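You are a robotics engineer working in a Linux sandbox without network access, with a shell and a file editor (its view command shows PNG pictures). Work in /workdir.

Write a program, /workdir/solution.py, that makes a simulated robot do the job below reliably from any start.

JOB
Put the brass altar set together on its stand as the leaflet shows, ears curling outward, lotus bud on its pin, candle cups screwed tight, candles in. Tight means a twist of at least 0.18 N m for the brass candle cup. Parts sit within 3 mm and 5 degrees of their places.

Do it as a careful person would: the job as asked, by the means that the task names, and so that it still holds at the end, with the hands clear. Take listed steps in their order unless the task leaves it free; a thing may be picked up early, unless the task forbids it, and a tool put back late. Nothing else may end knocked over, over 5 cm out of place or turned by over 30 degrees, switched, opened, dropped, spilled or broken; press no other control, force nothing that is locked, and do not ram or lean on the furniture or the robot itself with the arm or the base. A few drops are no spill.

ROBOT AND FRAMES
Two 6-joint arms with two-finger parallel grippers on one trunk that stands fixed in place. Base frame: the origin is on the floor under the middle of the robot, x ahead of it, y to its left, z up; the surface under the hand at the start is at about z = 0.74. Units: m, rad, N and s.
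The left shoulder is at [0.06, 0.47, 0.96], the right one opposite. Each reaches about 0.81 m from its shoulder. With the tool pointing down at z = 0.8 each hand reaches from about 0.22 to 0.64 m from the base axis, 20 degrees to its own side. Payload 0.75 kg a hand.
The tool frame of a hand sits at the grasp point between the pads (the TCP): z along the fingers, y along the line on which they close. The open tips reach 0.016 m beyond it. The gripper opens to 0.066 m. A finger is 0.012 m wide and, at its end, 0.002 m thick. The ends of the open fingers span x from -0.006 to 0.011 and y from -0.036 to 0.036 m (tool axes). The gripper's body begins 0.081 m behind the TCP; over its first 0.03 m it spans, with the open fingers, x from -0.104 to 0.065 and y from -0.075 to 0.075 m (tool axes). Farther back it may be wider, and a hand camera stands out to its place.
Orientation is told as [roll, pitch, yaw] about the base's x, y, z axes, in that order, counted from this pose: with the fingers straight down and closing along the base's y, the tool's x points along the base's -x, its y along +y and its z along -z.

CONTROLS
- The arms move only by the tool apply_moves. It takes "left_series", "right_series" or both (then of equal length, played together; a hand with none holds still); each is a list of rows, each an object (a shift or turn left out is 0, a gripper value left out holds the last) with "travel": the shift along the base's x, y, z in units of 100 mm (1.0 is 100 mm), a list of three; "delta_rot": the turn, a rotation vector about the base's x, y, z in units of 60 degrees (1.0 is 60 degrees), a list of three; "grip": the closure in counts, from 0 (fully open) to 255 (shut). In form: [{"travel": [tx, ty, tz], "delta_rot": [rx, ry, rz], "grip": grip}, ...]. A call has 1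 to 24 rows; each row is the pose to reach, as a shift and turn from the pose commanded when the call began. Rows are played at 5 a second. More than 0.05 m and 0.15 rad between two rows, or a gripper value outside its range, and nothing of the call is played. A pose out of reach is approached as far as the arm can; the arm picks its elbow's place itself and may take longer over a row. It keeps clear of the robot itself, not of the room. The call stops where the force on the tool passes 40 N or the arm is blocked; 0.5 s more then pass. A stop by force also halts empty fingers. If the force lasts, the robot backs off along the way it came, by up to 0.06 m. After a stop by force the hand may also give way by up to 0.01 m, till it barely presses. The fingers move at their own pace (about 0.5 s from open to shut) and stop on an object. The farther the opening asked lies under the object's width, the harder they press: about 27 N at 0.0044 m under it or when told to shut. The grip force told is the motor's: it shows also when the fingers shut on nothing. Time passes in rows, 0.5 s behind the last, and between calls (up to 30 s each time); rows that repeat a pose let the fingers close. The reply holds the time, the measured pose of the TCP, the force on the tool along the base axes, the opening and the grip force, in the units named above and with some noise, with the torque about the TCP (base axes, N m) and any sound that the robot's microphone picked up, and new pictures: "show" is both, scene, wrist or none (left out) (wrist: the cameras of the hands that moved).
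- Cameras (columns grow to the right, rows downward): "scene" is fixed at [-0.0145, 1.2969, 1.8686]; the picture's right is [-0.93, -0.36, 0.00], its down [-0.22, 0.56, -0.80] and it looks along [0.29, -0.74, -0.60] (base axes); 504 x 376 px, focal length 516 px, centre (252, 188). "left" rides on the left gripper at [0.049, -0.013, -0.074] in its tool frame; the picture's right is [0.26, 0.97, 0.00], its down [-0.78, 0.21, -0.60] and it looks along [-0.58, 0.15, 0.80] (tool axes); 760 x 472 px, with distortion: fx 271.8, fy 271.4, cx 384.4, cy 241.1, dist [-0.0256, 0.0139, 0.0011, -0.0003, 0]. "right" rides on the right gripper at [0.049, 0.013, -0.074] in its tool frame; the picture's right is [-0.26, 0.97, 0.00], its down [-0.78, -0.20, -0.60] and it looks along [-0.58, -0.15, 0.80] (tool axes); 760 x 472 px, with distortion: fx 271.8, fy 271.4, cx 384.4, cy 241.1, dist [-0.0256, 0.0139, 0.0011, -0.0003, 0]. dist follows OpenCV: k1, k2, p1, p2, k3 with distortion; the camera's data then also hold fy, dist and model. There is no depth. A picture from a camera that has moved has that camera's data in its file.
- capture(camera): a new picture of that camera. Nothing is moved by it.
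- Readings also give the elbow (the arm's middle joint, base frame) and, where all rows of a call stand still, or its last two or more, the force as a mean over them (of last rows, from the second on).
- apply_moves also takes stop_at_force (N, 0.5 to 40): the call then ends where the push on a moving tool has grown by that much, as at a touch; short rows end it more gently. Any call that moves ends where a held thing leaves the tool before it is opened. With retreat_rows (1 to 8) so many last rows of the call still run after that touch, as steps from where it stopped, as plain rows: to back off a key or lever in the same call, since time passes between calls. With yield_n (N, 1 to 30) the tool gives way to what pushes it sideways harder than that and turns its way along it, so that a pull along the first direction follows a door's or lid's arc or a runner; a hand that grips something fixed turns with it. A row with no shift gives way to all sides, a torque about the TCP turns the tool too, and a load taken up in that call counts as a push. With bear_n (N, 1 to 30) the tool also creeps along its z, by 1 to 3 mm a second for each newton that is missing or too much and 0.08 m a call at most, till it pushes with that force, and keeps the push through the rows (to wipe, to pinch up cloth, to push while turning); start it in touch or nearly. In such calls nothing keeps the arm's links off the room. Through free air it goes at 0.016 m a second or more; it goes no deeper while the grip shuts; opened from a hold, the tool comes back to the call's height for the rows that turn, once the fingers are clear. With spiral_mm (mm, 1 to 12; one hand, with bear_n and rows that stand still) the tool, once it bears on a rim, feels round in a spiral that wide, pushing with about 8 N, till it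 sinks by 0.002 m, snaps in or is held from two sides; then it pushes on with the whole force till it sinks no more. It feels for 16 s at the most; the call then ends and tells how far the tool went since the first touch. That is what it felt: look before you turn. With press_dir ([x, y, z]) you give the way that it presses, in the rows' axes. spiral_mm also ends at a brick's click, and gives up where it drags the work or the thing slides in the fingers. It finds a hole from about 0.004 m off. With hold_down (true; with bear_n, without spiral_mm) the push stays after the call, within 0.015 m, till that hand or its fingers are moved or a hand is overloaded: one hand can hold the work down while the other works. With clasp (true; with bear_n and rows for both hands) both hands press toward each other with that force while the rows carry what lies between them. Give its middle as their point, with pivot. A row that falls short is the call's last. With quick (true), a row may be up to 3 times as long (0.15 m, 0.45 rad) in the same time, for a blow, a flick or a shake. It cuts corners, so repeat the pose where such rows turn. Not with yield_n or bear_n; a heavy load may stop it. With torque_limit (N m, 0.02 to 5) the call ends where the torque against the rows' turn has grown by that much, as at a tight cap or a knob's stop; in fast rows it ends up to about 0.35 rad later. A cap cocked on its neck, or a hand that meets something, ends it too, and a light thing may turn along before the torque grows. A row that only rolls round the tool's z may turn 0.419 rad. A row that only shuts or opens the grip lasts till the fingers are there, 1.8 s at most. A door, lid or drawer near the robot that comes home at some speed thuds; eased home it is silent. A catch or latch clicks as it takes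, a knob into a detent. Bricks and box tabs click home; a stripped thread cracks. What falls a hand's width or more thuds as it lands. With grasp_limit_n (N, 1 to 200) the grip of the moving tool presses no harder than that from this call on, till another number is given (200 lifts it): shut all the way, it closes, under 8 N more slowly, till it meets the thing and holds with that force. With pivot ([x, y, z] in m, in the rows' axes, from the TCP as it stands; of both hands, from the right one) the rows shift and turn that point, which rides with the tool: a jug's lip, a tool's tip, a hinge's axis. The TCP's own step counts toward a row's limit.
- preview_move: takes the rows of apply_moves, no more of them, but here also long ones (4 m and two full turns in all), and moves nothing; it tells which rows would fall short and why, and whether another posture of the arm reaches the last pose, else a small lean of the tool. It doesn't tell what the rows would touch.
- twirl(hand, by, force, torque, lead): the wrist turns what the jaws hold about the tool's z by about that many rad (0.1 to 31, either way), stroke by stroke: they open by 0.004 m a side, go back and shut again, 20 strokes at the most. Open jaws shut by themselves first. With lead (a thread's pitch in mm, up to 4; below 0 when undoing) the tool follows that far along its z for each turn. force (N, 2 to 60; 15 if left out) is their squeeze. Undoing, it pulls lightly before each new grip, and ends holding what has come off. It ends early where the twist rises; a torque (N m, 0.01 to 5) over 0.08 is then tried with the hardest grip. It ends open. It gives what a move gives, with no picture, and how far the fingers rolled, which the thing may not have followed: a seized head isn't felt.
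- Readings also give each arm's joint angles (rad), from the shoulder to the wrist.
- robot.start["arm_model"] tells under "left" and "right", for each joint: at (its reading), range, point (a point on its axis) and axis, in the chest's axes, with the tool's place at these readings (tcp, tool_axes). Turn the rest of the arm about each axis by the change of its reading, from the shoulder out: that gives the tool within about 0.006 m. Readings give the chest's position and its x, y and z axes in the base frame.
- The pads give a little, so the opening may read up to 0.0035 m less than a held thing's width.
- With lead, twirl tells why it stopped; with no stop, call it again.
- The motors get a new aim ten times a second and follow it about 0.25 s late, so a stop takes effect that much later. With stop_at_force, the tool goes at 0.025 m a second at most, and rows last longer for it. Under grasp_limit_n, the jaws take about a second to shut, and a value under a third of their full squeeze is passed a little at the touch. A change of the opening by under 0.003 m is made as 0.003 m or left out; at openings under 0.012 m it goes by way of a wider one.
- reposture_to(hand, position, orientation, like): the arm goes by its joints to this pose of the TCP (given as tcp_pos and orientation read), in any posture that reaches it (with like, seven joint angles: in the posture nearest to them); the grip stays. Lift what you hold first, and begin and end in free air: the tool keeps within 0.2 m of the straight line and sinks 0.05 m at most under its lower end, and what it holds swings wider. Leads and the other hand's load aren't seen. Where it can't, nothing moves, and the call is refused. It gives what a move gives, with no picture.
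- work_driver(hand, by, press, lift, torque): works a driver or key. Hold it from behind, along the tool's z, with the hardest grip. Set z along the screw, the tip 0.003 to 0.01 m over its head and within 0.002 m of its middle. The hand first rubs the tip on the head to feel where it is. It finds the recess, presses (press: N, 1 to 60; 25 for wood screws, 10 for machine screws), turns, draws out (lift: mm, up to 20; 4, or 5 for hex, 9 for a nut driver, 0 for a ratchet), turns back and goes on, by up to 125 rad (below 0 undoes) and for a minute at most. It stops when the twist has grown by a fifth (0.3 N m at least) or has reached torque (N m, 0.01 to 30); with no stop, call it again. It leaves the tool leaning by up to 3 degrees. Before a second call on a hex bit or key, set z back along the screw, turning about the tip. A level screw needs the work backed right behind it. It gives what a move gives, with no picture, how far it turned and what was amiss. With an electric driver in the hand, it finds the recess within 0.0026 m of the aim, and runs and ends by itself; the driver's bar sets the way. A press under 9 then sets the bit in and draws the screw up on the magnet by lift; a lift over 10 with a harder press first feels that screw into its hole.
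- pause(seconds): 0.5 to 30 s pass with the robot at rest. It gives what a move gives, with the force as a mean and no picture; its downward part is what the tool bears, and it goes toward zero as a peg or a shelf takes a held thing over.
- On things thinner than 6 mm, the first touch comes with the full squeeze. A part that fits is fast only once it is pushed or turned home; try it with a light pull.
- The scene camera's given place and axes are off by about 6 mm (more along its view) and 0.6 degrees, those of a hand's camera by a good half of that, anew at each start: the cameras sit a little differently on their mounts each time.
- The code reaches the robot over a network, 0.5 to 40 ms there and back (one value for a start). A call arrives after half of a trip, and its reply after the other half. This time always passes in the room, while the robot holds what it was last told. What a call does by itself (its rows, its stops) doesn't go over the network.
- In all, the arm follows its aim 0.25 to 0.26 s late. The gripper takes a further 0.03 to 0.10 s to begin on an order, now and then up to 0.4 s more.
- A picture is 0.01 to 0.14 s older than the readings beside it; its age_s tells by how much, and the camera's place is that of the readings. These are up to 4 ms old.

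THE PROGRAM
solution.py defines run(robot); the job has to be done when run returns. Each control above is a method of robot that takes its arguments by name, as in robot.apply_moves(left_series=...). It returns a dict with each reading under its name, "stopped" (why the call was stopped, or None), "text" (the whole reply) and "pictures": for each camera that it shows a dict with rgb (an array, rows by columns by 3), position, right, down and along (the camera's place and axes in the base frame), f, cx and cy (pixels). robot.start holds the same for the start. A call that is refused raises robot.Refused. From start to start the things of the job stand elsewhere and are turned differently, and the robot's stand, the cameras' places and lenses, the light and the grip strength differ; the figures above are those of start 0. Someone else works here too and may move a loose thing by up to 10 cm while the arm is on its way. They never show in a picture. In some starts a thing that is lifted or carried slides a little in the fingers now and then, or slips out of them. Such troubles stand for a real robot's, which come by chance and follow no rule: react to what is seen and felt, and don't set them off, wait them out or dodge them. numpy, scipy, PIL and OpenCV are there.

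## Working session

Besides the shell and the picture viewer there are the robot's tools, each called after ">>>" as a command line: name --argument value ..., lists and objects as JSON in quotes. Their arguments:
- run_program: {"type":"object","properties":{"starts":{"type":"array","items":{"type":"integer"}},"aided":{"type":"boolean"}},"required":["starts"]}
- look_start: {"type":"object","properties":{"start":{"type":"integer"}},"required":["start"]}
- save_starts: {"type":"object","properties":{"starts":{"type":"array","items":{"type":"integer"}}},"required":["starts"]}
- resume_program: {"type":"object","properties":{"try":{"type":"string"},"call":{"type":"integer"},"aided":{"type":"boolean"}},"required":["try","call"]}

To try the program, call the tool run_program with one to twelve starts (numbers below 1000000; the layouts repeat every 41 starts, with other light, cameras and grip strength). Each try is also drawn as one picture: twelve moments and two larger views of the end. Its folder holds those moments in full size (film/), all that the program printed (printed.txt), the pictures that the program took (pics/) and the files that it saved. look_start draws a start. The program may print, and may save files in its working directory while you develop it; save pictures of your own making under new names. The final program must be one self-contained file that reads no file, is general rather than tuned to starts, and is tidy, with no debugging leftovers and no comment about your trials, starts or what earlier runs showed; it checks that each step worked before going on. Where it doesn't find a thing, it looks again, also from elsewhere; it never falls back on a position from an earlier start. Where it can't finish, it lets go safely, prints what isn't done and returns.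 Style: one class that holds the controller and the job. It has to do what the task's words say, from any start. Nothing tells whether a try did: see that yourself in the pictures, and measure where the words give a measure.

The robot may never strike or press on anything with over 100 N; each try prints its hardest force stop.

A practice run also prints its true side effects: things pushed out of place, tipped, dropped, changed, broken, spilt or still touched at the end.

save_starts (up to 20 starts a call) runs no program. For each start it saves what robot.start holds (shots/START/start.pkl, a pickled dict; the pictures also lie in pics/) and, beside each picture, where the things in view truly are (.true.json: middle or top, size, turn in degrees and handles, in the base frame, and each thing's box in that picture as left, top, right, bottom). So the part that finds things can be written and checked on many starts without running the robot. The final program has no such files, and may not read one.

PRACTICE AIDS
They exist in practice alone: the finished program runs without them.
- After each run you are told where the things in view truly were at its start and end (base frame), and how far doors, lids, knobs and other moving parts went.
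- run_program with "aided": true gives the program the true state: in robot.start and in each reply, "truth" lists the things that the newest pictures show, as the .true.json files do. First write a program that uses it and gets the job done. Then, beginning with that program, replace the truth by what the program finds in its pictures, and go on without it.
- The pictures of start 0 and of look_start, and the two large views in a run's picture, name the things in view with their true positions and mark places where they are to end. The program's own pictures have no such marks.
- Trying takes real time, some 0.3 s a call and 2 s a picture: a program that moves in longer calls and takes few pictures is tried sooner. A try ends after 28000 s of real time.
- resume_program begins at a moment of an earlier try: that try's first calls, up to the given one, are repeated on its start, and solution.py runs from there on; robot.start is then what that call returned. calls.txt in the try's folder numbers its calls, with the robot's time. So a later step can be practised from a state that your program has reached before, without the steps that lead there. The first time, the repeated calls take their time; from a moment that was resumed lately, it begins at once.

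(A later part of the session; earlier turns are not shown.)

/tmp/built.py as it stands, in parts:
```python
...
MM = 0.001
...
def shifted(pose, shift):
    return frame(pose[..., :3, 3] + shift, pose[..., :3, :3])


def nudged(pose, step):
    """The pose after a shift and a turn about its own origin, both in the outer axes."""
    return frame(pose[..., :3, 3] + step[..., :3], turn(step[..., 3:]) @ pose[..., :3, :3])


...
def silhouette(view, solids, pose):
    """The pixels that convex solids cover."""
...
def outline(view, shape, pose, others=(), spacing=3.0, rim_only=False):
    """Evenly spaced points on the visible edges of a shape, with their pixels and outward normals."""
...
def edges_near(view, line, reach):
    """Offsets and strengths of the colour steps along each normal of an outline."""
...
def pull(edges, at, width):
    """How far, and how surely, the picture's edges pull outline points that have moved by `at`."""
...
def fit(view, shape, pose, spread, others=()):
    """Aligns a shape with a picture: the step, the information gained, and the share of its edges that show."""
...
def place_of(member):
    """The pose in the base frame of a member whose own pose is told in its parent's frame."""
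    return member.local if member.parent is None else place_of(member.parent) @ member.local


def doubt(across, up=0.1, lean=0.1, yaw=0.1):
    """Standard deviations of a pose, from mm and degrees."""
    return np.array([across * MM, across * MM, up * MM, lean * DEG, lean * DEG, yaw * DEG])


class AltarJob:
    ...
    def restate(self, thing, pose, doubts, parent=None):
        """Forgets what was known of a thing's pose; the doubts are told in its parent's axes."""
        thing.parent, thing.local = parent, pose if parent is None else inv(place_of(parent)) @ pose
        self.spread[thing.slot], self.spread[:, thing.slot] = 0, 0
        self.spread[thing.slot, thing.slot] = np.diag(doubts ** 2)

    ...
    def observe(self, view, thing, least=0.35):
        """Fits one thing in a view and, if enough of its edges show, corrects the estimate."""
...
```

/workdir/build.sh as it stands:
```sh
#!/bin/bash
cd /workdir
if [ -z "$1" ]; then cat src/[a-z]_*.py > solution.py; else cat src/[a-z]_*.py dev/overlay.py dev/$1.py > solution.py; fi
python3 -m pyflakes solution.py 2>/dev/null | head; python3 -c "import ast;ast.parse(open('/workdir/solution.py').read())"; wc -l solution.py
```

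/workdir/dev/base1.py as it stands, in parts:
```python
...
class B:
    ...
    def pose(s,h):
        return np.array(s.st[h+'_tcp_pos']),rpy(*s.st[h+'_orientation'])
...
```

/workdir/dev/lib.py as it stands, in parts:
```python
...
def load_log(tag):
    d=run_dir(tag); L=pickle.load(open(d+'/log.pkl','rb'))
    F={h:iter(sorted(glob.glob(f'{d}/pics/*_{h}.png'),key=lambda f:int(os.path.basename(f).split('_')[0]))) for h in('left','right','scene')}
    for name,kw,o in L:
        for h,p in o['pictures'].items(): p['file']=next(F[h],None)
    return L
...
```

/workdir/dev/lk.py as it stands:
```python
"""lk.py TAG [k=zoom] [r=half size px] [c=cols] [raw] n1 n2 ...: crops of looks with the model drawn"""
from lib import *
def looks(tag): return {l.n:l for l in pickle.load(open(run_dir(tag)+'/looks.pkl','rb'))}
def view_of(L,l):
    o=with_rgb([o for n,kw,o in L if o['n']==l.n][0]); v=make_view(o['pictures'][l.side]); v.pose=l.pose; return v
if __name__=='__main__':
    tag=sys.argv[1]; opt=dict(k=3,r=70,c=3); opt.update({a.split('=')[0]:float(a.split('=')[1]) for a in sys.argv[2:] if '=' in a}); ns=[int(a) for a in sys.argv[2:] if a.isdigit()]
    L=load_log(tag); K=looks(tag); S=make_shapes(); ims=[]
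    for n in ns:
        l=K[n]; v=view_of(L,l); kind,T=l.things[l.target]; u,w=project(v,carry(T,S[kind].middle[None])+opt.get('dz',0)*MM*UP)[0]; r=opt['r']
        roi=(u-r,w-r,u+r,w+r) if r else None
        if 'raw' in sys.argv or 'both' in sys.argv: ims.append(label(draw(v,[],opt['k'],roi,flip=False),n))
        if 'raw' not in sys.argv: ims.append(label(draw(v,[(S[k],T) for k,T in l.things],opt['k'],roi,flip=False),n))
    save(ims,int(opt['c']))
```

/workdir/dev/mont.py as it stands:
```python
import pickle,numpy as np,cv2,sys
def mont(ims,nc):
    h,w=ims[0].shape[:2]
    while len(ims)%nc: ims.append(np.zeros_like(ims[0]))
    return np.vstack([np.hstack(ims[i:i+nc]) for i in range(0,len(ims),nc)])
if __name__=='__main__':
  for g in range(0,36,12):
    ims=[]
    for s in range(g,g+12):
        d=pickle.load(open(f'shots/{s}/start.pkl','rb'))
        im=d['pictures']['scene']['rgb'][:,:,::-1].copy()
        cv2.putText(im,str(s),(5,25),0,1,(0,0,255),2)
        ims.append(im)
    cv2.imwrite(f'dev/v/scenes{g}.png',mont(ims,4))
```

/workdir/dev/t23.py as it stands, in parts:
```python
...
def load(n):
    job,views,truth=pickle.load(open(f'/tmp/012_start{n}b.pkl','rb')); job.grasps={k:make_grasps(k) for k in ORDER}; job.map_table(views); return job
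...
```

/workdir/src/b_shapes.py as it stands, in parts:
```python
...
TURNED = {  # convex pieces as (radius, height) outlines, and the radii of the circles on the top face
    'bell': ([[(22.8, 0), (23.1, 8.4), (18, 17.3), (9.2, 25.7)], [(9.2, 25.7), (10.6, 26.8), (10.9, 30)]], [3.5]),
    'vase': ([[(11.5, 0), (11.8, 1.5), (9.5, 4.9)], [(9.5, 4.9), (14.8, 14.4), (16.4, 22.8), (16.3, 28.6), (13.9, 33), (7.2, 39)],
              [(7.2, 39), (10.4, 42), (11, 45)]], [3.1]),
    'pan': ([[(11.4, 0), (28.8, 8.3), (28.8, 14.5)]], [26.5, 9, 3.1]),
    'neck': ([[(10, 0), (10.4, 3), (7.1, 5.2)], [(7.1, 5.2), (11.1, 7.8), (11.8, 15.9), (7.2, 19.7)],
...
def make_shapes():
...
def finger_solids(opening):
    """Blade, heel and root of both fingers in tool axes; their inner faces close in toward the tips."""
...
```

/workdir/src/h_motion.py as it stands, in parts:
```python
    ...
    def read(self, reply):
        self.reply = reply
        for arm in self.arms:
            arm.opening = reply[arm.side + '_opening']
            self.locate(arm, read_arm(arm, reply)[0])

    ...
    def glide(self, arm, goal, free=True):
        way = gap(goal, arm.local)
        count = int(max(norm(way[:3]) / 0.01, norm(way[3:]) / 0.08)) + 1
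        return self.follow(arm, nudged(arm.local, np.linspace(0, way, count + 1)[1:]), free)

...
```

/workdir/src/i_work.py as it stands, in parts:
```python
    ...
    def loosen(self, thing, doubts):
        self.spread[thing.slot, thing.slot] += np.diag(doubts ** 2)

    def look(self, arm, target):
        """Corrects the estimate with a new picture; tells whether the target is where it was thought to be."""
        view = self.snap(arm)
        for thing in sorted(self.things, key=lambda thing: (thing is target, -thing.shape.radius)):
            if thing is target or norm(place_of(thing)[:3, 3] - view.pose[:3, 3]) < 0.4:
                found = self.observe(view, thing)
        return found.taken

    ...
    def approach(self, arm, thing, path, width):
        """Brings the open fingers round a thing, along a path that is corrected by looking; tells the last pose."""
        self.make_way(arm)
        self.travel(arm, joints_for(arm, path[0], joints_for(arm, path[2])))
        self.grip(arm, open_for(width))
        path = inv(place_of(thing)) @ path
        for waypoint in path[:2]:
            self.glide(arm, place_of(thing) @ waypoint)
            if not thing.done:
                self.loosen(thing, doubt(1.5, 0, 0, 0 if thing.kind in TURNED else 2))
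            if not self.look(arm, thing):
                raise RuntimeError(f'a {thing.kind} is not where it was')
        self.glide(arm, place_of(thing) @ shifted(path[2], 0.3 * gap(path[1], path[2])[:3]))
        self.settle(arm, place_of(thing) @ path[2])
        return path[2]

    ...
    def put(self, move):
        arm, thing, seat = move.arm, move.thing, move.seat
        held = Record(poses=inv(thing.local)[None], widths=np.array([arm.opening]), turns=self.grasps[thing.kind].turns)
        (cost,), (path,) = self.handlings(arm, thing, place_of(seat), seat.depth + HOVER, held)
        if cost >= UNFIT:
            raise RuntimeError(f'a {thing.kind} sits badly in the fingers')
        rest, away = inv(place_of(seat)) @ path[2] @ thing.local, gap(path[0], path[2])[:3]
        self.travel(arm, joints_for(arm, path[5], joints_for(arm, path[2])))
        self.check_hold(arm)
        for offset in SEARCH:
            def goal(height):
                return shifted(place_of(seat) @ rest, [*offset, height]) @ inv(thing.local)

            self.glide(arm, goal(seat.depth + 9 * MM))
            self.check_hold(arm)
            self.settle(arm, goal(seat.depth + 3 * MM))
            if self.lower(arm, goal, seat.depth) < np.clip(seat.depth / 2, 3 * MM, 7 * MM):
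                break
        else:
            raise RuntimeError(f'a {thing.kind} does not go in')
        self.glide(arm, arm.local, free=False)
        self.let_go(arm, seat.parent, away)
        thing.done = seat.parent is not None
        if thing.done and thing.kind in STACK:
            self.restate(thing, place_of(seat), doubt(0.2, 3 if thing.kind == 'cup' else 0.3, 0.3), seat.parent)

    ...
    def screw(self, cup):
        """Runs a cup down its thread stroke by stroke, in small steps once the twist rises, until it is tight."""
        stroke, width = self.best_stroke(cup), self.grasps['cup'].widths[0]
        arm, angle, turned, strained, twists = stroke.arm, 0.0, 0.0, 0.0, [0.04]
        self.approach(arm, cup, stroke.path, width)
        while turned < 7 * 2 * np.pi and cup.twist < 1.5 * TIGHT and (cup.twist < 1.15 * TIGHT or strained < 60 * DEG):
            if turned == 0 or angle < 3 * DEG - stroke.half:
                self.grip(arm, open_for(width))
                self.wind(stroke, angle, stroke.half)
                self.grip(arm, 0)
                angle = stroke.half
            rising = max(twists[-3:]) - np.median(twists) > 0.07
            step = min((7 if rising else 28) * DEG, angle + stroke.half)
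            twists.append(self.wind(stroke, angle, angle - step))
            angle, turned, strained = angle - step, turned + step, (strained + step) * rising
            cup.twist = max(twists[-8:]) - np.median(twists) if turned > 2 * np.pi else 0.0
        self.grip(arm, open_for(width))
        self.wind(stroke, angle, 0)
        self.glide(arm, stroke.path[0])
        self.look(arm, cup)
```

View /workdir/dev/v/a.png

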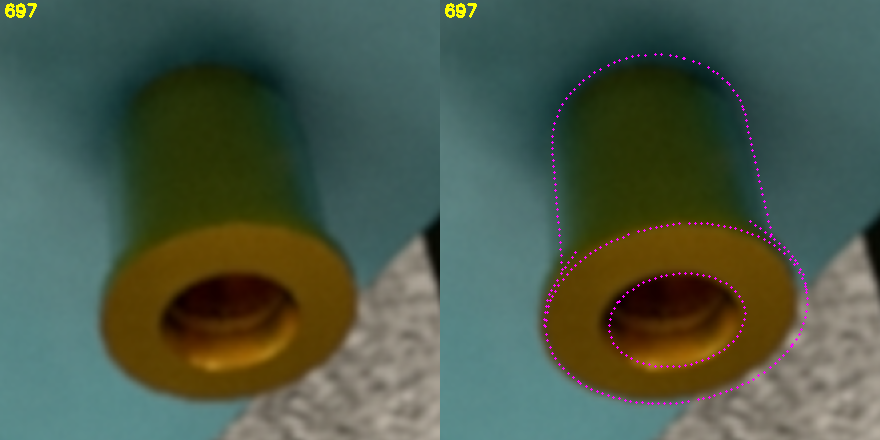

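```bash
cd /workdir/dev && cat > t32.py <<'E'
from lk import *
rng=np.random.default_rng(0); S=make_shapes(); R=[]
tag=sys.argv[1]; L=load_log(tag); K=looks(tag)
def feats(v,sh,T,others):
    f=fit(v,sh,T,np.diag(doubt(2,1.5,1,1)**2),others)
    if f.count<25: return None
    line=outline(v,sh,nudged(T,f.step),others,2.5)
    if len(line.points)<12: return None
    e=edges_near(v,line,9); z=np.zeros(len(line.points))
    def sup(d):
        o,w=pull(e,z+d,.9); return (w*(abs(o)<1)).mean()
    return [f.support,f.count,f.surprise,np.mean([sup(d) for d in(-6,-3.5,3.5,6)]),np.mean([sup(d) for d in(3.5,6)]),norm(T[:3,3]-v.pose[:3,3])]
for n,l in list(K.items())[::int(sys.argv[2])]:
    v=view_of(L,l); cov=silhouette(v,[s*MM for s in finger_solids(l.opening)],l.tool); v.free=cv2.erode(1-cov,np.ones((7,7)),borderValue=0).astype(np.float32)
    for i,(k,T) in enumerate(l.things):
        if k in('fingers','stand') or norm(T[:3,3]-v.pose[:3,3])>.3: continue
        others=[(S[a],b) for j,(a,b) in enumerate(l.things) if j!=i]
        a=feats(v,S[k],T,others)
        if a is None: continue
        R.append((1,i==l.target,k,*a))
        for _ in range(3 if i==l.target else 1):
            an=rng.uniform(0,7); b=feats(v,S[k],shifted(T,rng.uniform(.015,.05)*np.array([np.cos(an),np.sin(an),0])),others)
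            if b: R.append((0,i==l.target,k,*b))
pickle.dump(R,open('/tmp/R_%s.pkl'%tag,'wb'))
E
export OMP_NUM_THREADS=1; (python3 t32.py 014_start1 1 & python3 t32.py 022_start1 1;  python3 t32.py 021_start1 1; python3 t32.py 023_start1 1; wait); cat > t33.py <<'E'
from lib import *
R=[r for f in glob.glob('/tmp/R_*.pkl') for r in pickle.load(open(f,'rb'))]
y=np.array([r[0] for r in R])>0; tg=np.array([r[1] for r in R]); X=np.array([r[3:] for r in R]); print(len(y),y.sum())
for sel,nm in((tg,'target'),(~tg,'others')):
  for name,s in [('sup',X[:,0])]+[('sup-%.1fc%d'%(k,j),X[:,0]-k*X[:,j]) for j in(3,4) for k in(.5,.8,1.1)]:
    print(nm,name,'true',np.percentile(s[y&sel],[0,1,5,50]),'false',np.percentile(s[~y&sel&(X[:,2]<6)],[50,90,95,99,100]))
E
python3 t33.py
```

```text
864 324
target sup true [0.38 0.45 0.48 0.59] false [0.12 0.23 0.26 0.42 0.58]
target sup-0.5c3 true [0.34 0.4  0.43 0.54] false [0.09 0.19 0.22 0.37 0.55]
target sup-0.8c3 true [0.31 0.36 0.4  0.51] false [0.07 0.16 0.19 0.35 0.54]
target sup-1.1c3 true [0.28 0.31 0.35 0.49] false [0.05 0.13 0.17 0.33 0.53]
target sup-0.5c4 true [0.33 0.41 0.43 0.54] false [0.09 0.19 0.21 0.36 0.57]
target sup-0.8c4 true [0.3  0.38 0.4  0.51] false [0.07 0.16 0.2  0.32 0.56]
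target sup-1.1c4 true [0.27 0.34 0.37 0.49] false [0.05 0.13 0.17 0.3  0.55]
others sup true [0.23 0.28 0.35 0.55] false [0.12 0.33 0.42 0.51 0.55]
others sup-0.5c3 true [0.15 0.17 0.25 0.47] false [0.08 0.29 0.36 0.46 0.49]
others sup-0.8c3 true [0.08 0.11 0.2  0.42] false [0.06 0.24 0.34 0.43 0.47]
others sup-1.1c3 true [0.   0.03 0.16 0.38] false [0.04 0.21 0.32 0.4  0.46]
others sup-0.5c4 true [0.15 0.18 0.25 0.48] false [0.08 0.3  0.36 0.47 0.53]
others sup-0.8c4 true [0.09 0.13 0.21 0.45] false [0.06 0.27 0.34 0.46 0.53]
others sup-1.1c4 true [0.01 0.06 0.15 0.42] false [0.04 0.23 0.32 0.45 0.52]
```

```bash
cd /workdir && python3 - <<'E'
p='src/i_work.py'; s=open(p).read()
s=s.replace("found = self.observe(view, thing)\n        return found.taken","found = self.observe(view, thing, 0.27 if thing is target else 0.35)\n        return found.taken")
s=s.replace("self.loosen(thing, doubt(1.5, 0, 0, 0 if thing.kind in TURNED else 2))","self.loosen(thing, doubt(1.5, 0, 0, 1.5))")
s=s.replace('''        self.glide(arm, stroke.path[0])
        self.look(arm, cup)
''','''        self.glide(arm, stroke.path[0])
        self.restate(cup, place_of(cup.seat), doubt(0.2, 1.5, 0.3), self.stand)
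        self.look(arm, cup)
''')
s=s.replace("        thing.done = seat.parent is not None\n","        thing.done, thing.seat = seat.parent is not None, seat\n")
open(p,'w').write(s)
E
./build.sh e10
```

```text
1425 solution.py
```

>>> resume_program --try "014_start1" --call 538 --aided true

```text
start 1: the program ran to its end; ended at 1209 s after 522 calls; force stops 0; side effects: altar ear0 is still touched; picture: runs/024_start1/film.png
truly, at the start (base frame, m): brass bell piece middle [0.553, 0.244, 0.755], turned -31.0 degrees; brass vase piece middle [0.395, -0.309, 0.763], turned -50.0 degrees; brass drip pan middle [0.462, 0.276, 0.747], turned 14.0 degrees; brass neck piece middle [0.588, -0.033, 0.752], turned -19.0 degrees; red altar candle middle [0.245, -0.249, 0.775], turned -84.0 degrees; brass censer ear middle [0.283, -0.175, 0.748], turned -76.0 degrees; brass bell piece middle [0.575, -0.406, 0.755], turned 80.0 degrees; brass vase piece middle [0.4, 0.201, 0.763], turned -72.0 degrees; brass drip pan middle [0.492, -0.437, 0.747], turned 70.0 degrees; brass neck piece middle [0.35, -0.133, 0.752], turned 5.0 degrees; red altar candle middle [0.249, -0.293, 0.775], turned -84.0 degrees; brass censer ear middle [0.262, -0.412, 0.774], turned -84.0 degrees; brass censer pot middle [0.295, 0.257, 0.777], turned -76.0 degrees; brass censer lid middle [0.342, -0.045, 0.765], turned 0.0 degrees; brass lotus bud middle [0.592, -0.153, 0.758], turned 1.0 degrees; brass candle cup middle [0.316, 0.063, 0.757], turned -166.0 degrees
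truly, at the end (base frame, m): brass bell piece middle [0.482, 0.094, 0.791], turned 14.0 degrees; brass vase piece middle [0.481, -0.175, 0.828], turned 16.0 degrees; brass drip pan middle [0.482, 0.095, 0.858], turned -9.0 degrees; brass neck piece middle [0.481, -0.175, 0.878], turned -36.0 degrees; red altar candle middle [0.245, -0.248, 0.775], turned -83.0 degrees; brass censer ear middle [0.481, 0.021, 0.861], turned 83.0 degrees; brass bell piece middle [0.48, -0.175, 0.791], turned 116.0 degrees; brass vase piece middle [0.482, 0.095, 0.828], turned -76.0 degrees; brass drip pan middle [0.481, -0.175, 0.858], turned 144.0 degrees; red altar candle middle [0.25, -0.292, 0.775], turned -83.0 degrees; brass censer ear middle [0.481, -0.102, 0.846], turned -91.0 degrees; brass censer pot middle [0.482, -0.041, 0.807], turned 89.0 degrees; brass censer lid middle [0.342, -0.045, 0.765], turned 0.0 degrees; brass lotus bud middle [0.592, -0.153, 0.758], turned 1.0 degrees; brass candle cup middle [0.482, 0.095, 0.907], turned -155.0 degrees; brass candle cup middle [0.48, -0.175, 0.907], turned 83.0 degrees
 err [-0.3  1.  -1.   0.1  0.   0.1] F [ 2.2 -4.9 -3.7] lags -1.62/0.89 -0.33/0.39
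    glide #1043 z 133.1 err [-0.4  1.2 -1.  -0.1  0.1  0.1] F [ 1.  -1.5 -2.8] lags -1.62/0.89 -0.46/0.42
    glide #1044 z 130.1 err [ 0.  -0.1  2.2 -0.5 -0.1  0.1] F [-1.4  3.   0.3] lags -1.62/0.89 -0.46/0.42
    glide #1045 z 127.1 err [-0.3 -0.4  3.8 -0.3 -0.2 -0.2] F [-1.8  2.8  2.1] lags -1.62/0.89 -0.46/0.42
    glide #1046 z 124.1 err [ 1.8 -0.9  6.6 -0.6 -0.8  0.3] F [-4.3  7.4  5.4] lags -1.62/0.89 -0.46/0.42
    glide #1047 z 139.1 err [-0.7  0.4  2.1 -0.4 -0.1  0.2] F [ 1.8 -4.1 -3.8] lags -1.47/0.89 -0.54/0.41
  look #1048 ear sup 0.65 n98 sur 0.1 step [-0.   0.   0.   0.   0.  -0.1] | stand 0.71 0.6 | at [479.3   0.5 117.6] lean 1.0 true [484.  18.] z[102. 161.] tilt 1 yaw 83.0 bad pan:0.30 bell:0.34
    glide #1049 z 133.1 err [ 0.2 -0.7  2.3 -0.1  0.1  0.1] F [-2.2  3.7  1. ] lags -1.35/0.91 -0.40/0.39
    glide #1050 z 133.1 err [-0.3 -0.1  0.2  0.2 -0.1 -0.2] F [ 0.5 -0.1  0.2] lags -1.32/0.91 -0.46/0.38
    glide #1051 z 130.1 err [-0.4 -0.4  0.7 -0.3 -0.  -0.3] F [-1.6  3.3  2. ] lags -1.32/0.91 -0.46/0.38
    glide #1052 z 127.1 err [-0.1 -0.8  3.7 -0.3 -0.2 -0.3] F [-3.1  4.7  4.4] lags -1.32/0.91 -0.46/0.38
    glide #1053 z 124.1 err [ 0.8 -1.2  6.7 -0.4 -0.6  0.1] F [-4.7  6.7  7.4] lags -1.32/0.91 -0.46/0.38
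    glide #1054 z 139.1 err [ 0.2 -0.6 -1.7  0.1 -0.2 -0.1] F [ 2.8 -2.9 -4. ] lags -1.52/0.94 -0.35/0.38
  look #1055 ear sup 0.59 n96 sur 0.2 step [-0.1 -0.  -0.   0.   0.4 -0.3] | stand 0.71 0.5 | at [475.8   3.4 113.5] lean 1.0 true [480.  21.] z[ 98. 157.] tilt 1 yaw 82.0 
    glide #1056 z 133.0 err [ 0.1 -0.6  1.4 -0.6  0.  -0.1] F [-2.   2.8  1.4] lags -1.43/0.96 -0.40/0.39
    glide #1057 z 133.0 err [ 0.   0.3  0.   0.1 -0.  -0.1] F [-2.1  3.9  0.6] lags -1.39/0.96 -0.48/0.40
    glide #1058 z 130.0 err [ 0.5  0.5  0.8 -0.   0.1  0.1] F [-1.5  4.5  1.6] lags -1.39/0.96 -0.48/0.40
    glide #1059 z 127.0 err [ 1.1 -0.5  3.8 -0.3 -0.2  0.2] F [-1.9  4.7  3.8] lags -1.39/0.96 -0.48/0.40
    glide #1060 z 124.0 err [ 0.7 -0.6  6.8 -0.2 -0.8  0.1] F [-1.2  1.7  5.7] lags -1.39/0.96 -0.48/0.40
Traceback (most recent call last):
  File "solution.py", line 1421, in run
    job.checkpoint(kind); m=job.next_move(kind); job.pick(m); job.put(m)
                                                              ~~~~~~~^^^
  File "solution.py", line 1291, in put
    raise RuntimeError(f'a {thing.kind} does not go in')
RuntimeError: a ear does not go in
```

```bash
cd /workdir && sed -n '/^PICK pot/,$p' runs/024_start1/printed.txt | grep -v "swing" | cut -c1-175 | sed 's/lags.*//' | head -120
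```

```text
PICK pot left at [294.4 254.9] cost 3.4 tilt 40 head -167 -> seat [476.2 -45.7]
    grip #825 open 37.4 force 0.1
    glide #826 z 112.0 err [-1.3  1.3 -0.3 -0.   0.1 -0.1] F [ 5.5 -2.  -1.5] 
  look #827 pot sup 0.54 n644 sur 1.4 step [-1.9 -0.6  0.7  0.1  0.2 -0. ] | stand 0.00 0.0 | at [293.2 254.3  -0. ] lean 0.0 true [295. 257.] z[ 0. 74.] tilt 0 yaw -76.0 
    glide #828 z 88.9 err [-0.7 -0.5  1.8 -0.3 -0.2  0.2] F [ 0.5 -0.1  1.6] 
  look #829 pot sup 0.50 n683 sur 1.3 step [ 0.   0.1  0.6 -0.   0.1  0.1] | stand 0.00 0.0 | at [293.2 254.6  -0. ] lean 0.1 true [295. 257.] z[ 0. 74.] tilt 0 yaw -76.0 
    glide #830 z 75.6 err [-0.6 -1.5  0.1  0.2 -0.2 -0.3] F [ 0.  -0.7  2.1] 
    glide #831 z 69.9 err [ 0.7 -0.3  0.2  0.2  0.3  0.3] F [ 1.  -0.2  2.8] 
    grip #832 open 20.8 force 33.1
    glide #833 z 88.1 err [ 1.5  0.2 -2.9 -0.4 -0.5 -0.8] F [ 0.6 -1.7 -8. ] 
    glide #834 z 115.1 err [ 0.7 -0.4 -1.9 -0.6 -0.7 -0.5] F [ 1.3 -1.5 -6.9] 
  look #835 pot sup 0.44 n614 sur 1.1 step [ 0.5 -0.4  1.1 -0.3  0.4  1.1] | stand 0.00 0.0 | at [295.8 252.8  43.7] lean 1.0 true [296. 256.] z[ 42. 117.] tilt 1 yaw -76.0 
  look #842 pot sup 0.41 n625 sur 2.6 step [ 0.9 -1.   0.2 -0.8 -0.5 -0.1] | stand 0.68 2.1 | at [476.5 -38.7  39.6] lean 0.9 true [482. -34.] z[ 39. 114.] tilt 1 yaw 90.0 bad
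    glide #843 z 117.2 err [ 0.4  1.7 -6.9  0.5  0.3 -0.7] F [  6.2 -10.8  -9.2] 
  look #844 pot sup 0.44 n626 sur 0.8 step [ 0.2 -0.2 -0.5  0.1  0.1 -0.4] | stand 0.65 0.9 | at [475.8 -43.8  40. ] lean 0.6 true [481. -39.] z[ 39. 115.] tilt 1 yaw 88.0 bad
    glide #845 z 111.5 err [ 1.1  1.9  1.3  0.4 -0.2  0.2] F [ 1.  -1.3 -5.4] 
    glide #846 z 111.5 err [-0.5  0.8  0.8  0.3  0.   0.1] F [-2.6  3.7 -4.5] 
    glide #847 z 111.5 err [-0.1 -0.4  1.7  0.1 -0.1 -0.1] F [-0.7  1.  -4.5] 
    glide #848 z 108.5 err [-1.2 -0.4  1.7  0.   0.1 -0.4] F [-0.5  1.1 -3.5] 
    glide #849 z 105.5 err [ 0.3 -1.7  7.4 -0.4 -0.3 -0.2] F [-2.4  6.  -3.9] 
    glide #850 z 117.5 err [-0.9  0.5 -3.5  0.6  0.4 -0.1] F [ 2.7 -2.9 -9.2] 
  look #851 pot sup 0.44 n624 sur 0.5 step [ 0.2 -0.2 -0.2 -0.1 -0.  -0.2] | stand 0.63 0.6 | at [474.9 -44.6  43.8] lean 0.7 true [480. -39.] z[ 43. 119.] tilt 1 yaw 89.0 bad
    glide #852 z 111.7 err [-0.8  1.4 -4.1 -0.1 -0.1  0. ] F [ 4.  -4.9 -4.6] 
    glide #853 z 111.7 err [-0.7  0.1  0.6  0.3  0.3 -0.3] F [-3.1  4.2 -4.9] 
    glide #854 z 108.7 err [-0.8  0.1  0.9 -0.1  0.1 -0.3] F [ 1.5 -2.6 -3.4] 
    glide #855 z 105.7 err [-0.1 -1.3  5.9 -0.4 -0.1 -0.3] F [-2.5  7.  -3.9] 
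    glide #856 z 117.7 err [ 0.7 -4.1  4.7 -0.2 -0.2 -0.4] F [ 1.2 -1.5 -7.5] 
  look #857 pot sup 0.42 n623 sur 0.2 step [ 0.2 -0.   0.  -0.  -0.1  0. ] | stand 0.57 0.8 | at [479.6 -50.3  54. ] lean 0.6 true [484. -45.] z[ 54. 129.] tilt 1 yaw 89.0 bad
    glide #858 z 111.7 err [-0.9 -1.9  2.7 -0.  -0.2 -0.5] F [-0.4  0.3 -3.4] 
    glide #859 z 111.7 err [-1.2 -0.4  0.4  0.3 -0.2 -0.5] F [ 1.4 -2.6 -3.6] 
    glide #860 z 111.7 err [-0.8 -0.9  2.9  0.2 -0.2 -0.3] F [-2.1  5.3 -4.5] 
    glide #861 z 108.7 err [ 0.8 -1.2  2.7 -0.4 -0.2 -0.2] F [-1.   2.4 -3.2] 
    glide #862 z 105.7 err [ 0.8 -0.8  3.2 -0.2 -0.1 -0.2] F [-1.  -0.6 -3.1] 
    glide #863 z 102.7 err [ 0.6 -1.1  5.  -0.1 -0.2 -0.4] F [-1.9  2.7  0.1] 
    glide #864 z 99.7 err [ 0.6 -1.2  7.9 -0.1 -0.2 -0.4] F [-4.1  4.2  1.4] 
    glide #865 z 117.7 err [  1.    0.5 -13.1   0.4   0.2  -0.2] F [ 10.4 -15.2  -9.8] 
  look #866 pot sup 0.44 n623 sur 1.1 step [ 0.7  0.1 -0.3  0.2 -0.7  0.4] | stand 0.66 1.2 | at [475.7 -44.8  34.2] lean 0.7 true [480. -40.] z[ 34. 109.] tilt 1 yaw 90.0 bad
    glide #867 z 111.8 err [-1.   0.7 -9.1  0.4  0.5  0.2] F [  9.8 -15.4  -8.8] 
    glide #868 z 111.8 err [-1.   0.8 -9.1  0.4  0.5  0.2] F [ 10.5 -15.   -9.3] 
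    glide #869 z 111.8 err [-1.1  0.8 -9.1  0.5  0.5  0.2] F [  9.2 -13.3 -10.6] 
    glide #870 z 108.8 err [-1.2  0.7 -6.   0.5  0.5  0.2] F [  9.  -13.1 -10.3] 
    glide #871 z 105.8 err [-1.2  0.7 -3.2  0.5  0.4  0.2] F [  8.4 -13.7  -8. ] 
    glide #872 z 102.8 err [-1.   0.9 -1.1  0.4  0.4  0.2] F [  7.7 -12.7  -8.7] 
    glide #873 z 99.8 err [-1.   0.8  1.   0.2  0.1 -0. ] F [-1.9  1.7 -1.9] 
    glide #874 z 96.8 err [ 0.1 -1.   4.9  0.3  0.  -0.4] F [-1.8  1.1 -1.5] 
    glide #875 z 93.8 err [ 0.2 -1.1  7.8  0.2 -0.  -0.4] F [-1.5  0.9 -0.4] 
    glide #876 z 101.6 err [-0.3  0.5 -0.3 -0.1  0.2  0.3] F [ 1.2 -2.  -5.3] 
    grip #877 open 36.8 force 0.1
    glide #878 z 120.3 err [ 1.8 -3.1 19.8 -1.4 -1.2  0. ] F [ 3.7 -7.2 -1.6] 
    glide #879 z 143.5 err [-0.2  0.7  9.6 -0.5 -0.3  0.1] F [ 1.5 -2.6 -1.9] 
  look #880 pot sup 0.51 n609 sur 1.8 step [ 2.7 -0.2 -0.9 -0.5 -0.3 -0.5] | stand 0.64 1.1 | at [476.8 -46.4  30.4] lean 0.4 true [481. -40.] z[ 30. 104.] tilt 0 yaw 89.0 bad
CK #880 t=1039 ear
PICK ear right at [ 251.8 -402.5] cost 2.3 tilt 1 head 125 -> seat [475.4 -94.6]
    grip #888 open 32.3 force 0.1
    glide #889 z 102.6 err [ 0.8 -0.1  0.7 -0.1 -0.1  0.2] F [-0.6 -0.6 -3.9] 
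  look #890 ear sup 0.68 n52 sur 0.9 step [ 0.1  0.1 -0.5 -0.  -0.5  1.1] | stand  | at [ 251.9 -402.4   20. ] lean 0.5 true [ 262. -412.] z[ 4. 64.] tilt 3 yaw -84.0 bad ear:
    glide #891 z 72.3 err [-0.4  1.2  0.5  0.1 -0.3  0.2] F [1.2 0.  2.3] 
  look #892 ear sup 0.64 n62 sur 1.5 step [ 0.5  0.5 -0.6  0.5 -0.6 -0. ] | stand  | at [ 252.4 -402.1   19.8] lean 1.0 true [ 262. -412.] z[ 4. 64.] tilt 3 yaw -84.0 
    glide #893 z 54.8 err [ 0.9 -0.3  0.8 -0.  -0.  -0.1] F [0.7 0.3 2.3] 
    glide #894 z 47.3 err [-0.  -0.7  0.3 -0.1  0.  -0.3] F [0.1 0.5 1.7] 
    grip #895 open 15.4 force 33.0
    glide #896 z 65.4 err [ 3.7  1.8  0.8  0.3 -0.6  0.2] F [-0.1 -0.2 -4.6] 
    glide #897 z 92.4 err [ 1.5  1.7  1.4  0.6 -0.9  0.2] F [-0.4 -0.1 -4.4] 
  look #898 ear sup 0.70 n62 sur 0.9 step [ 0.   1.  -0.8  0.5 -0.1  1. ] | stand  | at [ 253.6 -400.3   66.8] lean 2.4 true [ 265. -410.] z[ 51. 112.] tilt 3 yaw -84.0 
  look #904 ear sup 0.64 n63 sur 0.4 step [-0.1 -0.   0.1  0.4 -0.   0.4] | stand 0.61 1.8 | at [475.2 -94.2 121.1] lean 0.3 true [ 480. -101.] z[106. 165.] tilt 1 yaw -91.0 b
    glide #905 z 144.5 err [-1.2 -0.4 -6.7 -0.3  0.4  0.3] F [ 7.8  6.5 -1.2] 
  look #906 ear sup 0.61 n63 sur 0.4 step [ 0.1 -0.1  0.1 -0.2  0.  -0.5] | stand 0.61 1.8 | at [474.3 -95.9 109.6] lean 0.7 true [ 479. -103.] z[ 95. 154.] tilt 1 yaw -92.0 
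    glide #907 z 138.4 err [-0.6 -0.2 -1.5 -0.4  0.2 -0.3] F [ 8.3  7.8 -0.3] 
    glide #908 z 138.4 err [-0.3  0.  -0.8 -0.2  0.   0.1] F [ 5.9  6.3 -0.7] 
    glide #909 z 135.4 err [-1.   0.6 -0.1  0.1  0.1  0.1] F [4.6 5.8 2.7] 
    glide #910 z 132.4 err [ 0.1  0.2 -0.   0.3 -0.2 -0.2] F [3.8 3.4 1.2] 
    glide #911 z 129.4 err [-0.1 -0.   2.5  0.2 -0.2  0.2] F [-5.2 -5.6 -1.4] 
    glide #912 z 126.4 err [ 1.2  0.7  5.1  0.5 -0.4  0.1] F [-5.5 -4.2  1.5] 
    glide #913 z 123.4 err [ 0.9  0.9  1.8  0.4 -0.4 -0.3] F [1.2 1.2 0.6] 
    glide #914 z 120.4 err [ 0.2  0.4  3.7  0.3 -0.2  0.4] F [2.6 2.8 1.3] 
    glide #915 z 117.4 err [ 0.6  0.4  4.9  0.4 -0.3  0.1] F [1.  1.6 1.2] 
    glide #916 z 114.4 err [ 0.9  0.7  6.3  0.6 -0.3  0.1] F [0.5 0.6 1.6] 
    glide #917 z 120.6 err [-0.  -0.2 -0.1 -0.1 -0.1 -0. ] F [ 4.   5.2 -0.2] 
    grip #918 open 31.4 force 0.0
    glide #919 z 145.2 err [ 0.5  0.5  2.5  0.3 -0.4 -0. ] F [ 0.5  0.7 -2.4] 
    glide #920 z 175.5 err [ 1.   0.6  5.8  0.4 -0.3  0.3] F [-7.2 -6.1 -0.4] 
  look #921 ear sup 0.65 n48 sur 0.6 step [ 0.1 -0.3  0.2  1.3 -0.8 -0.3] | stand 0.64 1.5 | at [476.7 -94.7  92.3] lean 2.2 true [ 481. -102.] z[ 76. 136.] tilt 3 yaw -91.0 
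CK #921 t=1080 ear
PICK ear right at [ 287.5 -162.4] cost 1.5 tilt 0 head -119 -> relay [270.  60.]
    grip #925 open 27.2 force 0.1
    glide #926 z 72.4 err [ 0.4  0.3  0.7 -0.  -0.1 -0.1] F [ 2.8  3.8 -2.4] 
  look #927 ear sup 0.49 n107 sur 0.8 step [ 0.5 -0.7  0.2  0.1 -0.1 -0.4] | stand 0.58 1.4 | at [ 287.9 -163.     7.9] lean 90.0 true [ 283. -175.] z[ 0. 16.] tilt 90 yaw -76
    glide #928 z 42.2 err [-0.5  0.3 -1.  -0.1 -0.   0. ] F [0.7 0.6 1.5] 
  look #929 ear sup 0.48 n130 sur 1.0 step [-0.4  0.4  0.3  0.2 -0.   0.2] | stand 0.61 1.4 | at [ 287.5 -162.7    7.9] lean 90.0 true [ 283. -175.] z[ 0. 16.] tilt 90 yaw -76
    glide #930 z 24.8 err [-0.9 -1.2 -1.5  0.   0.3 -0.2] F [0.7 0.5 1.2] 
    glide #931 z 17.4 err [ 0.7  1.5  1.   0.2  0.1 -0. ] F [-1.6 -3.4  2.1] 
    glide #932 z 17.4 err [ 1.4 -0.3 -0.6 -0.  -0.4  0.3] F [ 1.5  2.  -0.3] 
    glide #933 z 17.4 err [-0.4 -0.8  0.4 -0.1  0.1  0.4] F [ 0.3  0.9 -3.1] 
    grip #934 open 9.0 force 33.1
    glide #935 z 36.2 err [-0.2 -0.5 -0.1 -0.   0.1 -0. ] F [ 0.5  0.4 -3.8] 
    glide #936 z 63.2 err [-0.8 -0.9 -0.6 -0.3  0.3  0. ] F [-1.4  0.1 -3.5] 
  look #937 ear sup 0.74 n93 sur 1.7 step [-1.4 -0.   0.5 -0.4 -1.2  1.8] | stand 0.57 1.1 | at [ 285.  -164.5   53. ] lean 90.6 true [ 281. -176.] z[44. 61.] tilt 89 yaw -74.
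  look #941 ear sup 0.73 n94 sur 1.3 step [ 0.2  0.2 -1.  -0.5 -0.1 -0.1] | stand 0.75 1.1 | at [271.8  62.4  27. ] lean 89.6 true [289.  51.] z[20. 37.] tilt 89 yaw 2.0 
    glide #942 z 27.9 err [ 1.1  1.3  2.5  0.1 -0.2  0.1] F [ 1.3  4.5 -0.5] 
  look #943 ear sup 0.72 n95 sur 0.4 step [ 0.   0.1 -0.3 -0.2  0.   0. ] | stand 0.77 0.8 | at [270.9  61.2  18.6] lean 89.9 true [288.  50.] z[12. 28.] tilt 90 yaw 2.0 
    glide #944 z 22.1 err [-0.5 -0.2 -2.3 -0.1  0.  -0.2] F [1.2 0.5 2. ] 
    glide #945 z 22.1 err [-0.2 -2.6 -2.7 -0.6  0.3 -0.1] F [ 0.3  1.3 -3.3] 
    glide #946 z 22.1 err [ 1.1  0.6  0.1 -0.  -0.  -0.2] F [ 0.2 -0.7 -2.3] 
    glide #947 z 19.1 err [0.6 0.7 1.  0.2 0.  0.2] F [ 0.4  0.4 -0.6] 
    glide #948 z 16.1 err [ 0.7  1.5  2.   0.5 -0.   0.2] F [ 0.3 -1.3  1.3] 
    glide #949 z 13.1 err [ 1.   1.8  4.6  0.2 -0.1  0.1] F [-1.2 -2.6  5.1] 
    glide #950 z 10.1 err [ 1.2  2.8  7.6  0.9 -0.4 -0.3] F [ 1.   2.  13.7] 
    glide #951 z 17.7 err [ 0.1 -0.3  0.9 -0.2  0.1  0. ] F [-3.  -5.6 -0.6] 
    grip #952 open 25.0 force 0.1
    glide #953 z 43.3 err [-0.9 -0.6 -1.   0.1  0.2  0.1] F [ 1.7  2.6 -3. ] 
    glide #954 z 73.5 err [-0.2 -1.6 -1.8 -0.3  0.1 -0.3] F [-0.5 -0.5 -2.5] 
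  look #955 ear sup 0.66 n108 sur 0.5 step [ 0.2 -0.5 -0.5  0.2 -0.7  0.7] | stand 0.62 0.9 | at [271.5  62.3   7.2] lean 90.9 true [288.  51.] z[ 0. 16.] tilt 90 yaw 2.0 
CK #955 t=1116 ear
PICK ear left at [271.5  62.3] cost 1.1 tilt 15 head 112 -> seat [477.8   2.2]
    grip #963 open 26.6 force 0.1
    glide #964 z 70.9 err [ 2.2  2.3 -0.6  0.2 -0.1  0.1] F [ 2.  -3.7 -2.2] 
  look #965 ear sup 0.61 n112 sur 1.6 step [ 0.9  0.1  0.8 -0.5  1.2 -0.7] | stand 0.61 1.2 | at [272.3  62.4   7.8] lean 90.5 true [288.  51.] z[ 0. 16.] tilt 90 yaw 2.0 
    glide #966 z 42.4 err [-0.5  0.3 -1.  -0.   0.2 -0.2] F [-0.1  0.1  2.1] 
  look #967 ear sup 0.57 n135 sur 0.5 step [-0.  -0.2 -0.1 -0.2  0.3 -0.3] | stand 0.64 1.7 | at [272.2  62.    7.7] lean 90.3 true [288.  51.] z[ 0. 16.] tilt 90 yaw 2.0 
    glide #968 z 25.6 err [-0.7  0.4 -1.   0.2  0.   0.2] F [ 0.5 -0.6  1.2] 
```

```bash
cd /workdir && sed -n '/#968 /,$p' runs/024_start1/printed.txt | grep "look\|grip" | cut -c1-200; cd dev && cat > t34.py <<'E'
from lk import *
K=looks('024_start1')
for n in (880,904,906,921,979,981,987,1048,1055):
    if n in K:
        l=K[n]; P=[T for k,T in l.things if k=='pot'][0]; S=[T for k,T in l.things if k=='stand'][0]; T=l.things[l.target][1]
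        f=lambda M:(M[:3,3]*1e3,np.degrees(Rotation.from_matrix(M[:3,:3]).as_euler('xyz')))
        print(n,'pot in stand',*f(inv(S)@P),'stand yaw',f(S)[1][2].round(1),'| in pot',*f(inv(P)@T),'yaw',f(T)[1][2].round(1))
print(list(K)[-14:])
E
python3 t34.py; python3 lk.py 024_start1 k=4 r=90 c=2 both 1048 1055
```

```text
    grip #972 open 9.3 force 32.4
  look #975 ear sup 0.62 n99 sur 1.1 step [-0.1  0.2  0.4 -0.1 -1.9  1.6] | stand 0.63 0.9 | at [272.1  60.7  49.6] lean 89.8 true [288.  50.] z[41. 58.] tilt 89 yaw 3.0 
  look #982 ear sup 0.74 n96 sur 3.3 step [ 1.   0.2 -0.  -0.3 -0.4  4.5] | stand 0.70 1.2 | at [478.4   3.6 124. ] lean 0.7 true [482.  21.] z[108. 167.] tilt 1 yaw 88.0 bad bell:0.35
  look #984 ear sup 0.62 n100 sur 0.5 step [ 0.3 -0.1 -0.   0.   0.6 -0.6] | stand 0.72 1.1 | at [478.1   1.3 115.5] lean 0.7 true [483.  19.] z[100. 159.] tilt 1 yaw 83.0 
  look #993 ear sup 0.67 n97 sur 0.5 step [ 0.3  0.1  0.1 -0.  -0.2  0.7] | stand 0.72 0.7 | at [477.5   4.  116.2] lean 0.3 true [482.  22.] z[100. 160.] tilt 1 yaw 84.0 bad pan:0.14 vase:0.34
  look #1001 ear sup 0.62 n97 sur 0.2 step [ 0.1  0.  -0.1  0.   0.2  0.2] | stand 0.70 1.6 | at [482.2   2.5 116.4] lean 0.5 true [486.  20.] z[101. 160.] tilt 1 yaw 83.0 bad pan:0.27 bell:0.34
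  look #1008 ear sup 0.63 n97 sur 0.2 step [-0.1 -0.  -0.1  0.   0.1 -0.3] | stand 0.72 0.4 | at [474.7   4.3 114.6] lean 1.0 true [479.  22.] z[ 99. 158.] tilt 1 yaw 83.0 
  look #1015 ear sup 0.71 n96 sur 0.9 step [-0.   0.  -0.1  0.   0.5  1.1] | stand 0.72 0.3 | at [479.    3.6 116. ] lean 1.0 true [483.  21.] z[100. 160.] tilt 1 yaw 83.0 bad pan:0.23
  look #1024 ear sup 0.63 n98 sur 0.5 step [ 0.   0.  -0.   0.1 -0.1 -0.6] | stand 0.71 1.1 | at [477.2   0.  115.5] lean 0.6 true [482.  18.] z[100. 159.] tilt 1 yaw 82.0 bad bell:0.34
  look #1032 ear sup 0.61 n97 sur 0.1 step [ 0.   0.   0.   0.   0.1 -0.2] | stand 0.70 0.9 | at [479.4   3.8 114.4] lean 1.0 true [484.  21.] z[ 99. 158.] tilt 1 yaw 82.0 
  look #1040 ear sup 0.62 n98 sur 0.2 step [-0.1  0.  -0.   0.1 -0.2  0.1] | stand 0.72 0.9 | at [475.3  -1.  115.9] lean 0.6 true [480.  17.] z[100. 160.] tilt 1 yaw 82.0 
  look #1048 ear sup 0.65 n98 sur 0.1 step [-0.   0.   0.   0.   0.  -0.1] | stand 0.71 0.6 | at [479.3   0.5 117.6] lean 1.0 true [484.  18.] z[102. 161.] tilt 1 yaw 83.0 bad pan:0.30 bell:0.34
  look #1055 ear sup 0.59 n96 sur 0.2 step [-0.1 -0.  -0.   0.   0.4 -0.3] | stand 0.71 0.5 | at [475.8   3.4 113.5] lean 1.0 true [480.  21.] z[ 98. 157.] tilt 1 yaw 82.0 
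880 pot in stand [-0.72 -0.65 30.29] [  0.11  -0.33 179.41] stand yaw 89.1 | in pot [0. 0. 0.] [ 0.  0. -0.] yaw -91.5
904 pot in stand [-0.94 -0.65 30.33] [  0.14  -0.18 179.42] stand yaw 89.1 | in pot [47.85 -0.09 90.57] [-0.23 -0.15  1.01] yaw -90.4
906 pot in stand [-0.85 -0.61 30.35] [  0.14  -0.06 179.51] stand yaw 89.1 | in pot [49.47 -1.06 79.07] [-0.45 -0.59 -0.31] yaw -91.7
921 pot in stand [-0.85 -0.72 30.31] [  0.14  -0.04 179.52] stand yaw 89.1 | in pot [48.14  1.18 61.85] [ 1.17  1.82 -0.21] yaw -91.6
1048 pot in stand [-0.97  0.46 30.07] [ -0.87  -0.2  179.6 ] stand yaw 89.1 | in pot [-46.97   1.2   87.62] [   0.08    0.31 -179.88] yaw 88.8
1055 pot in stand [-0.99  0.48 30.07] [ -0.89  -0.2  179.59] stand yaw 89.1 | in pot [-49.85  -2.27  83.46] [  0.22  -0.17 179.67] yaw 88.4
[965, 967, 975, 982, 984, 993, 1001, 1008, 1015, 1024, 1032, 1040, 1048, 1055]
```

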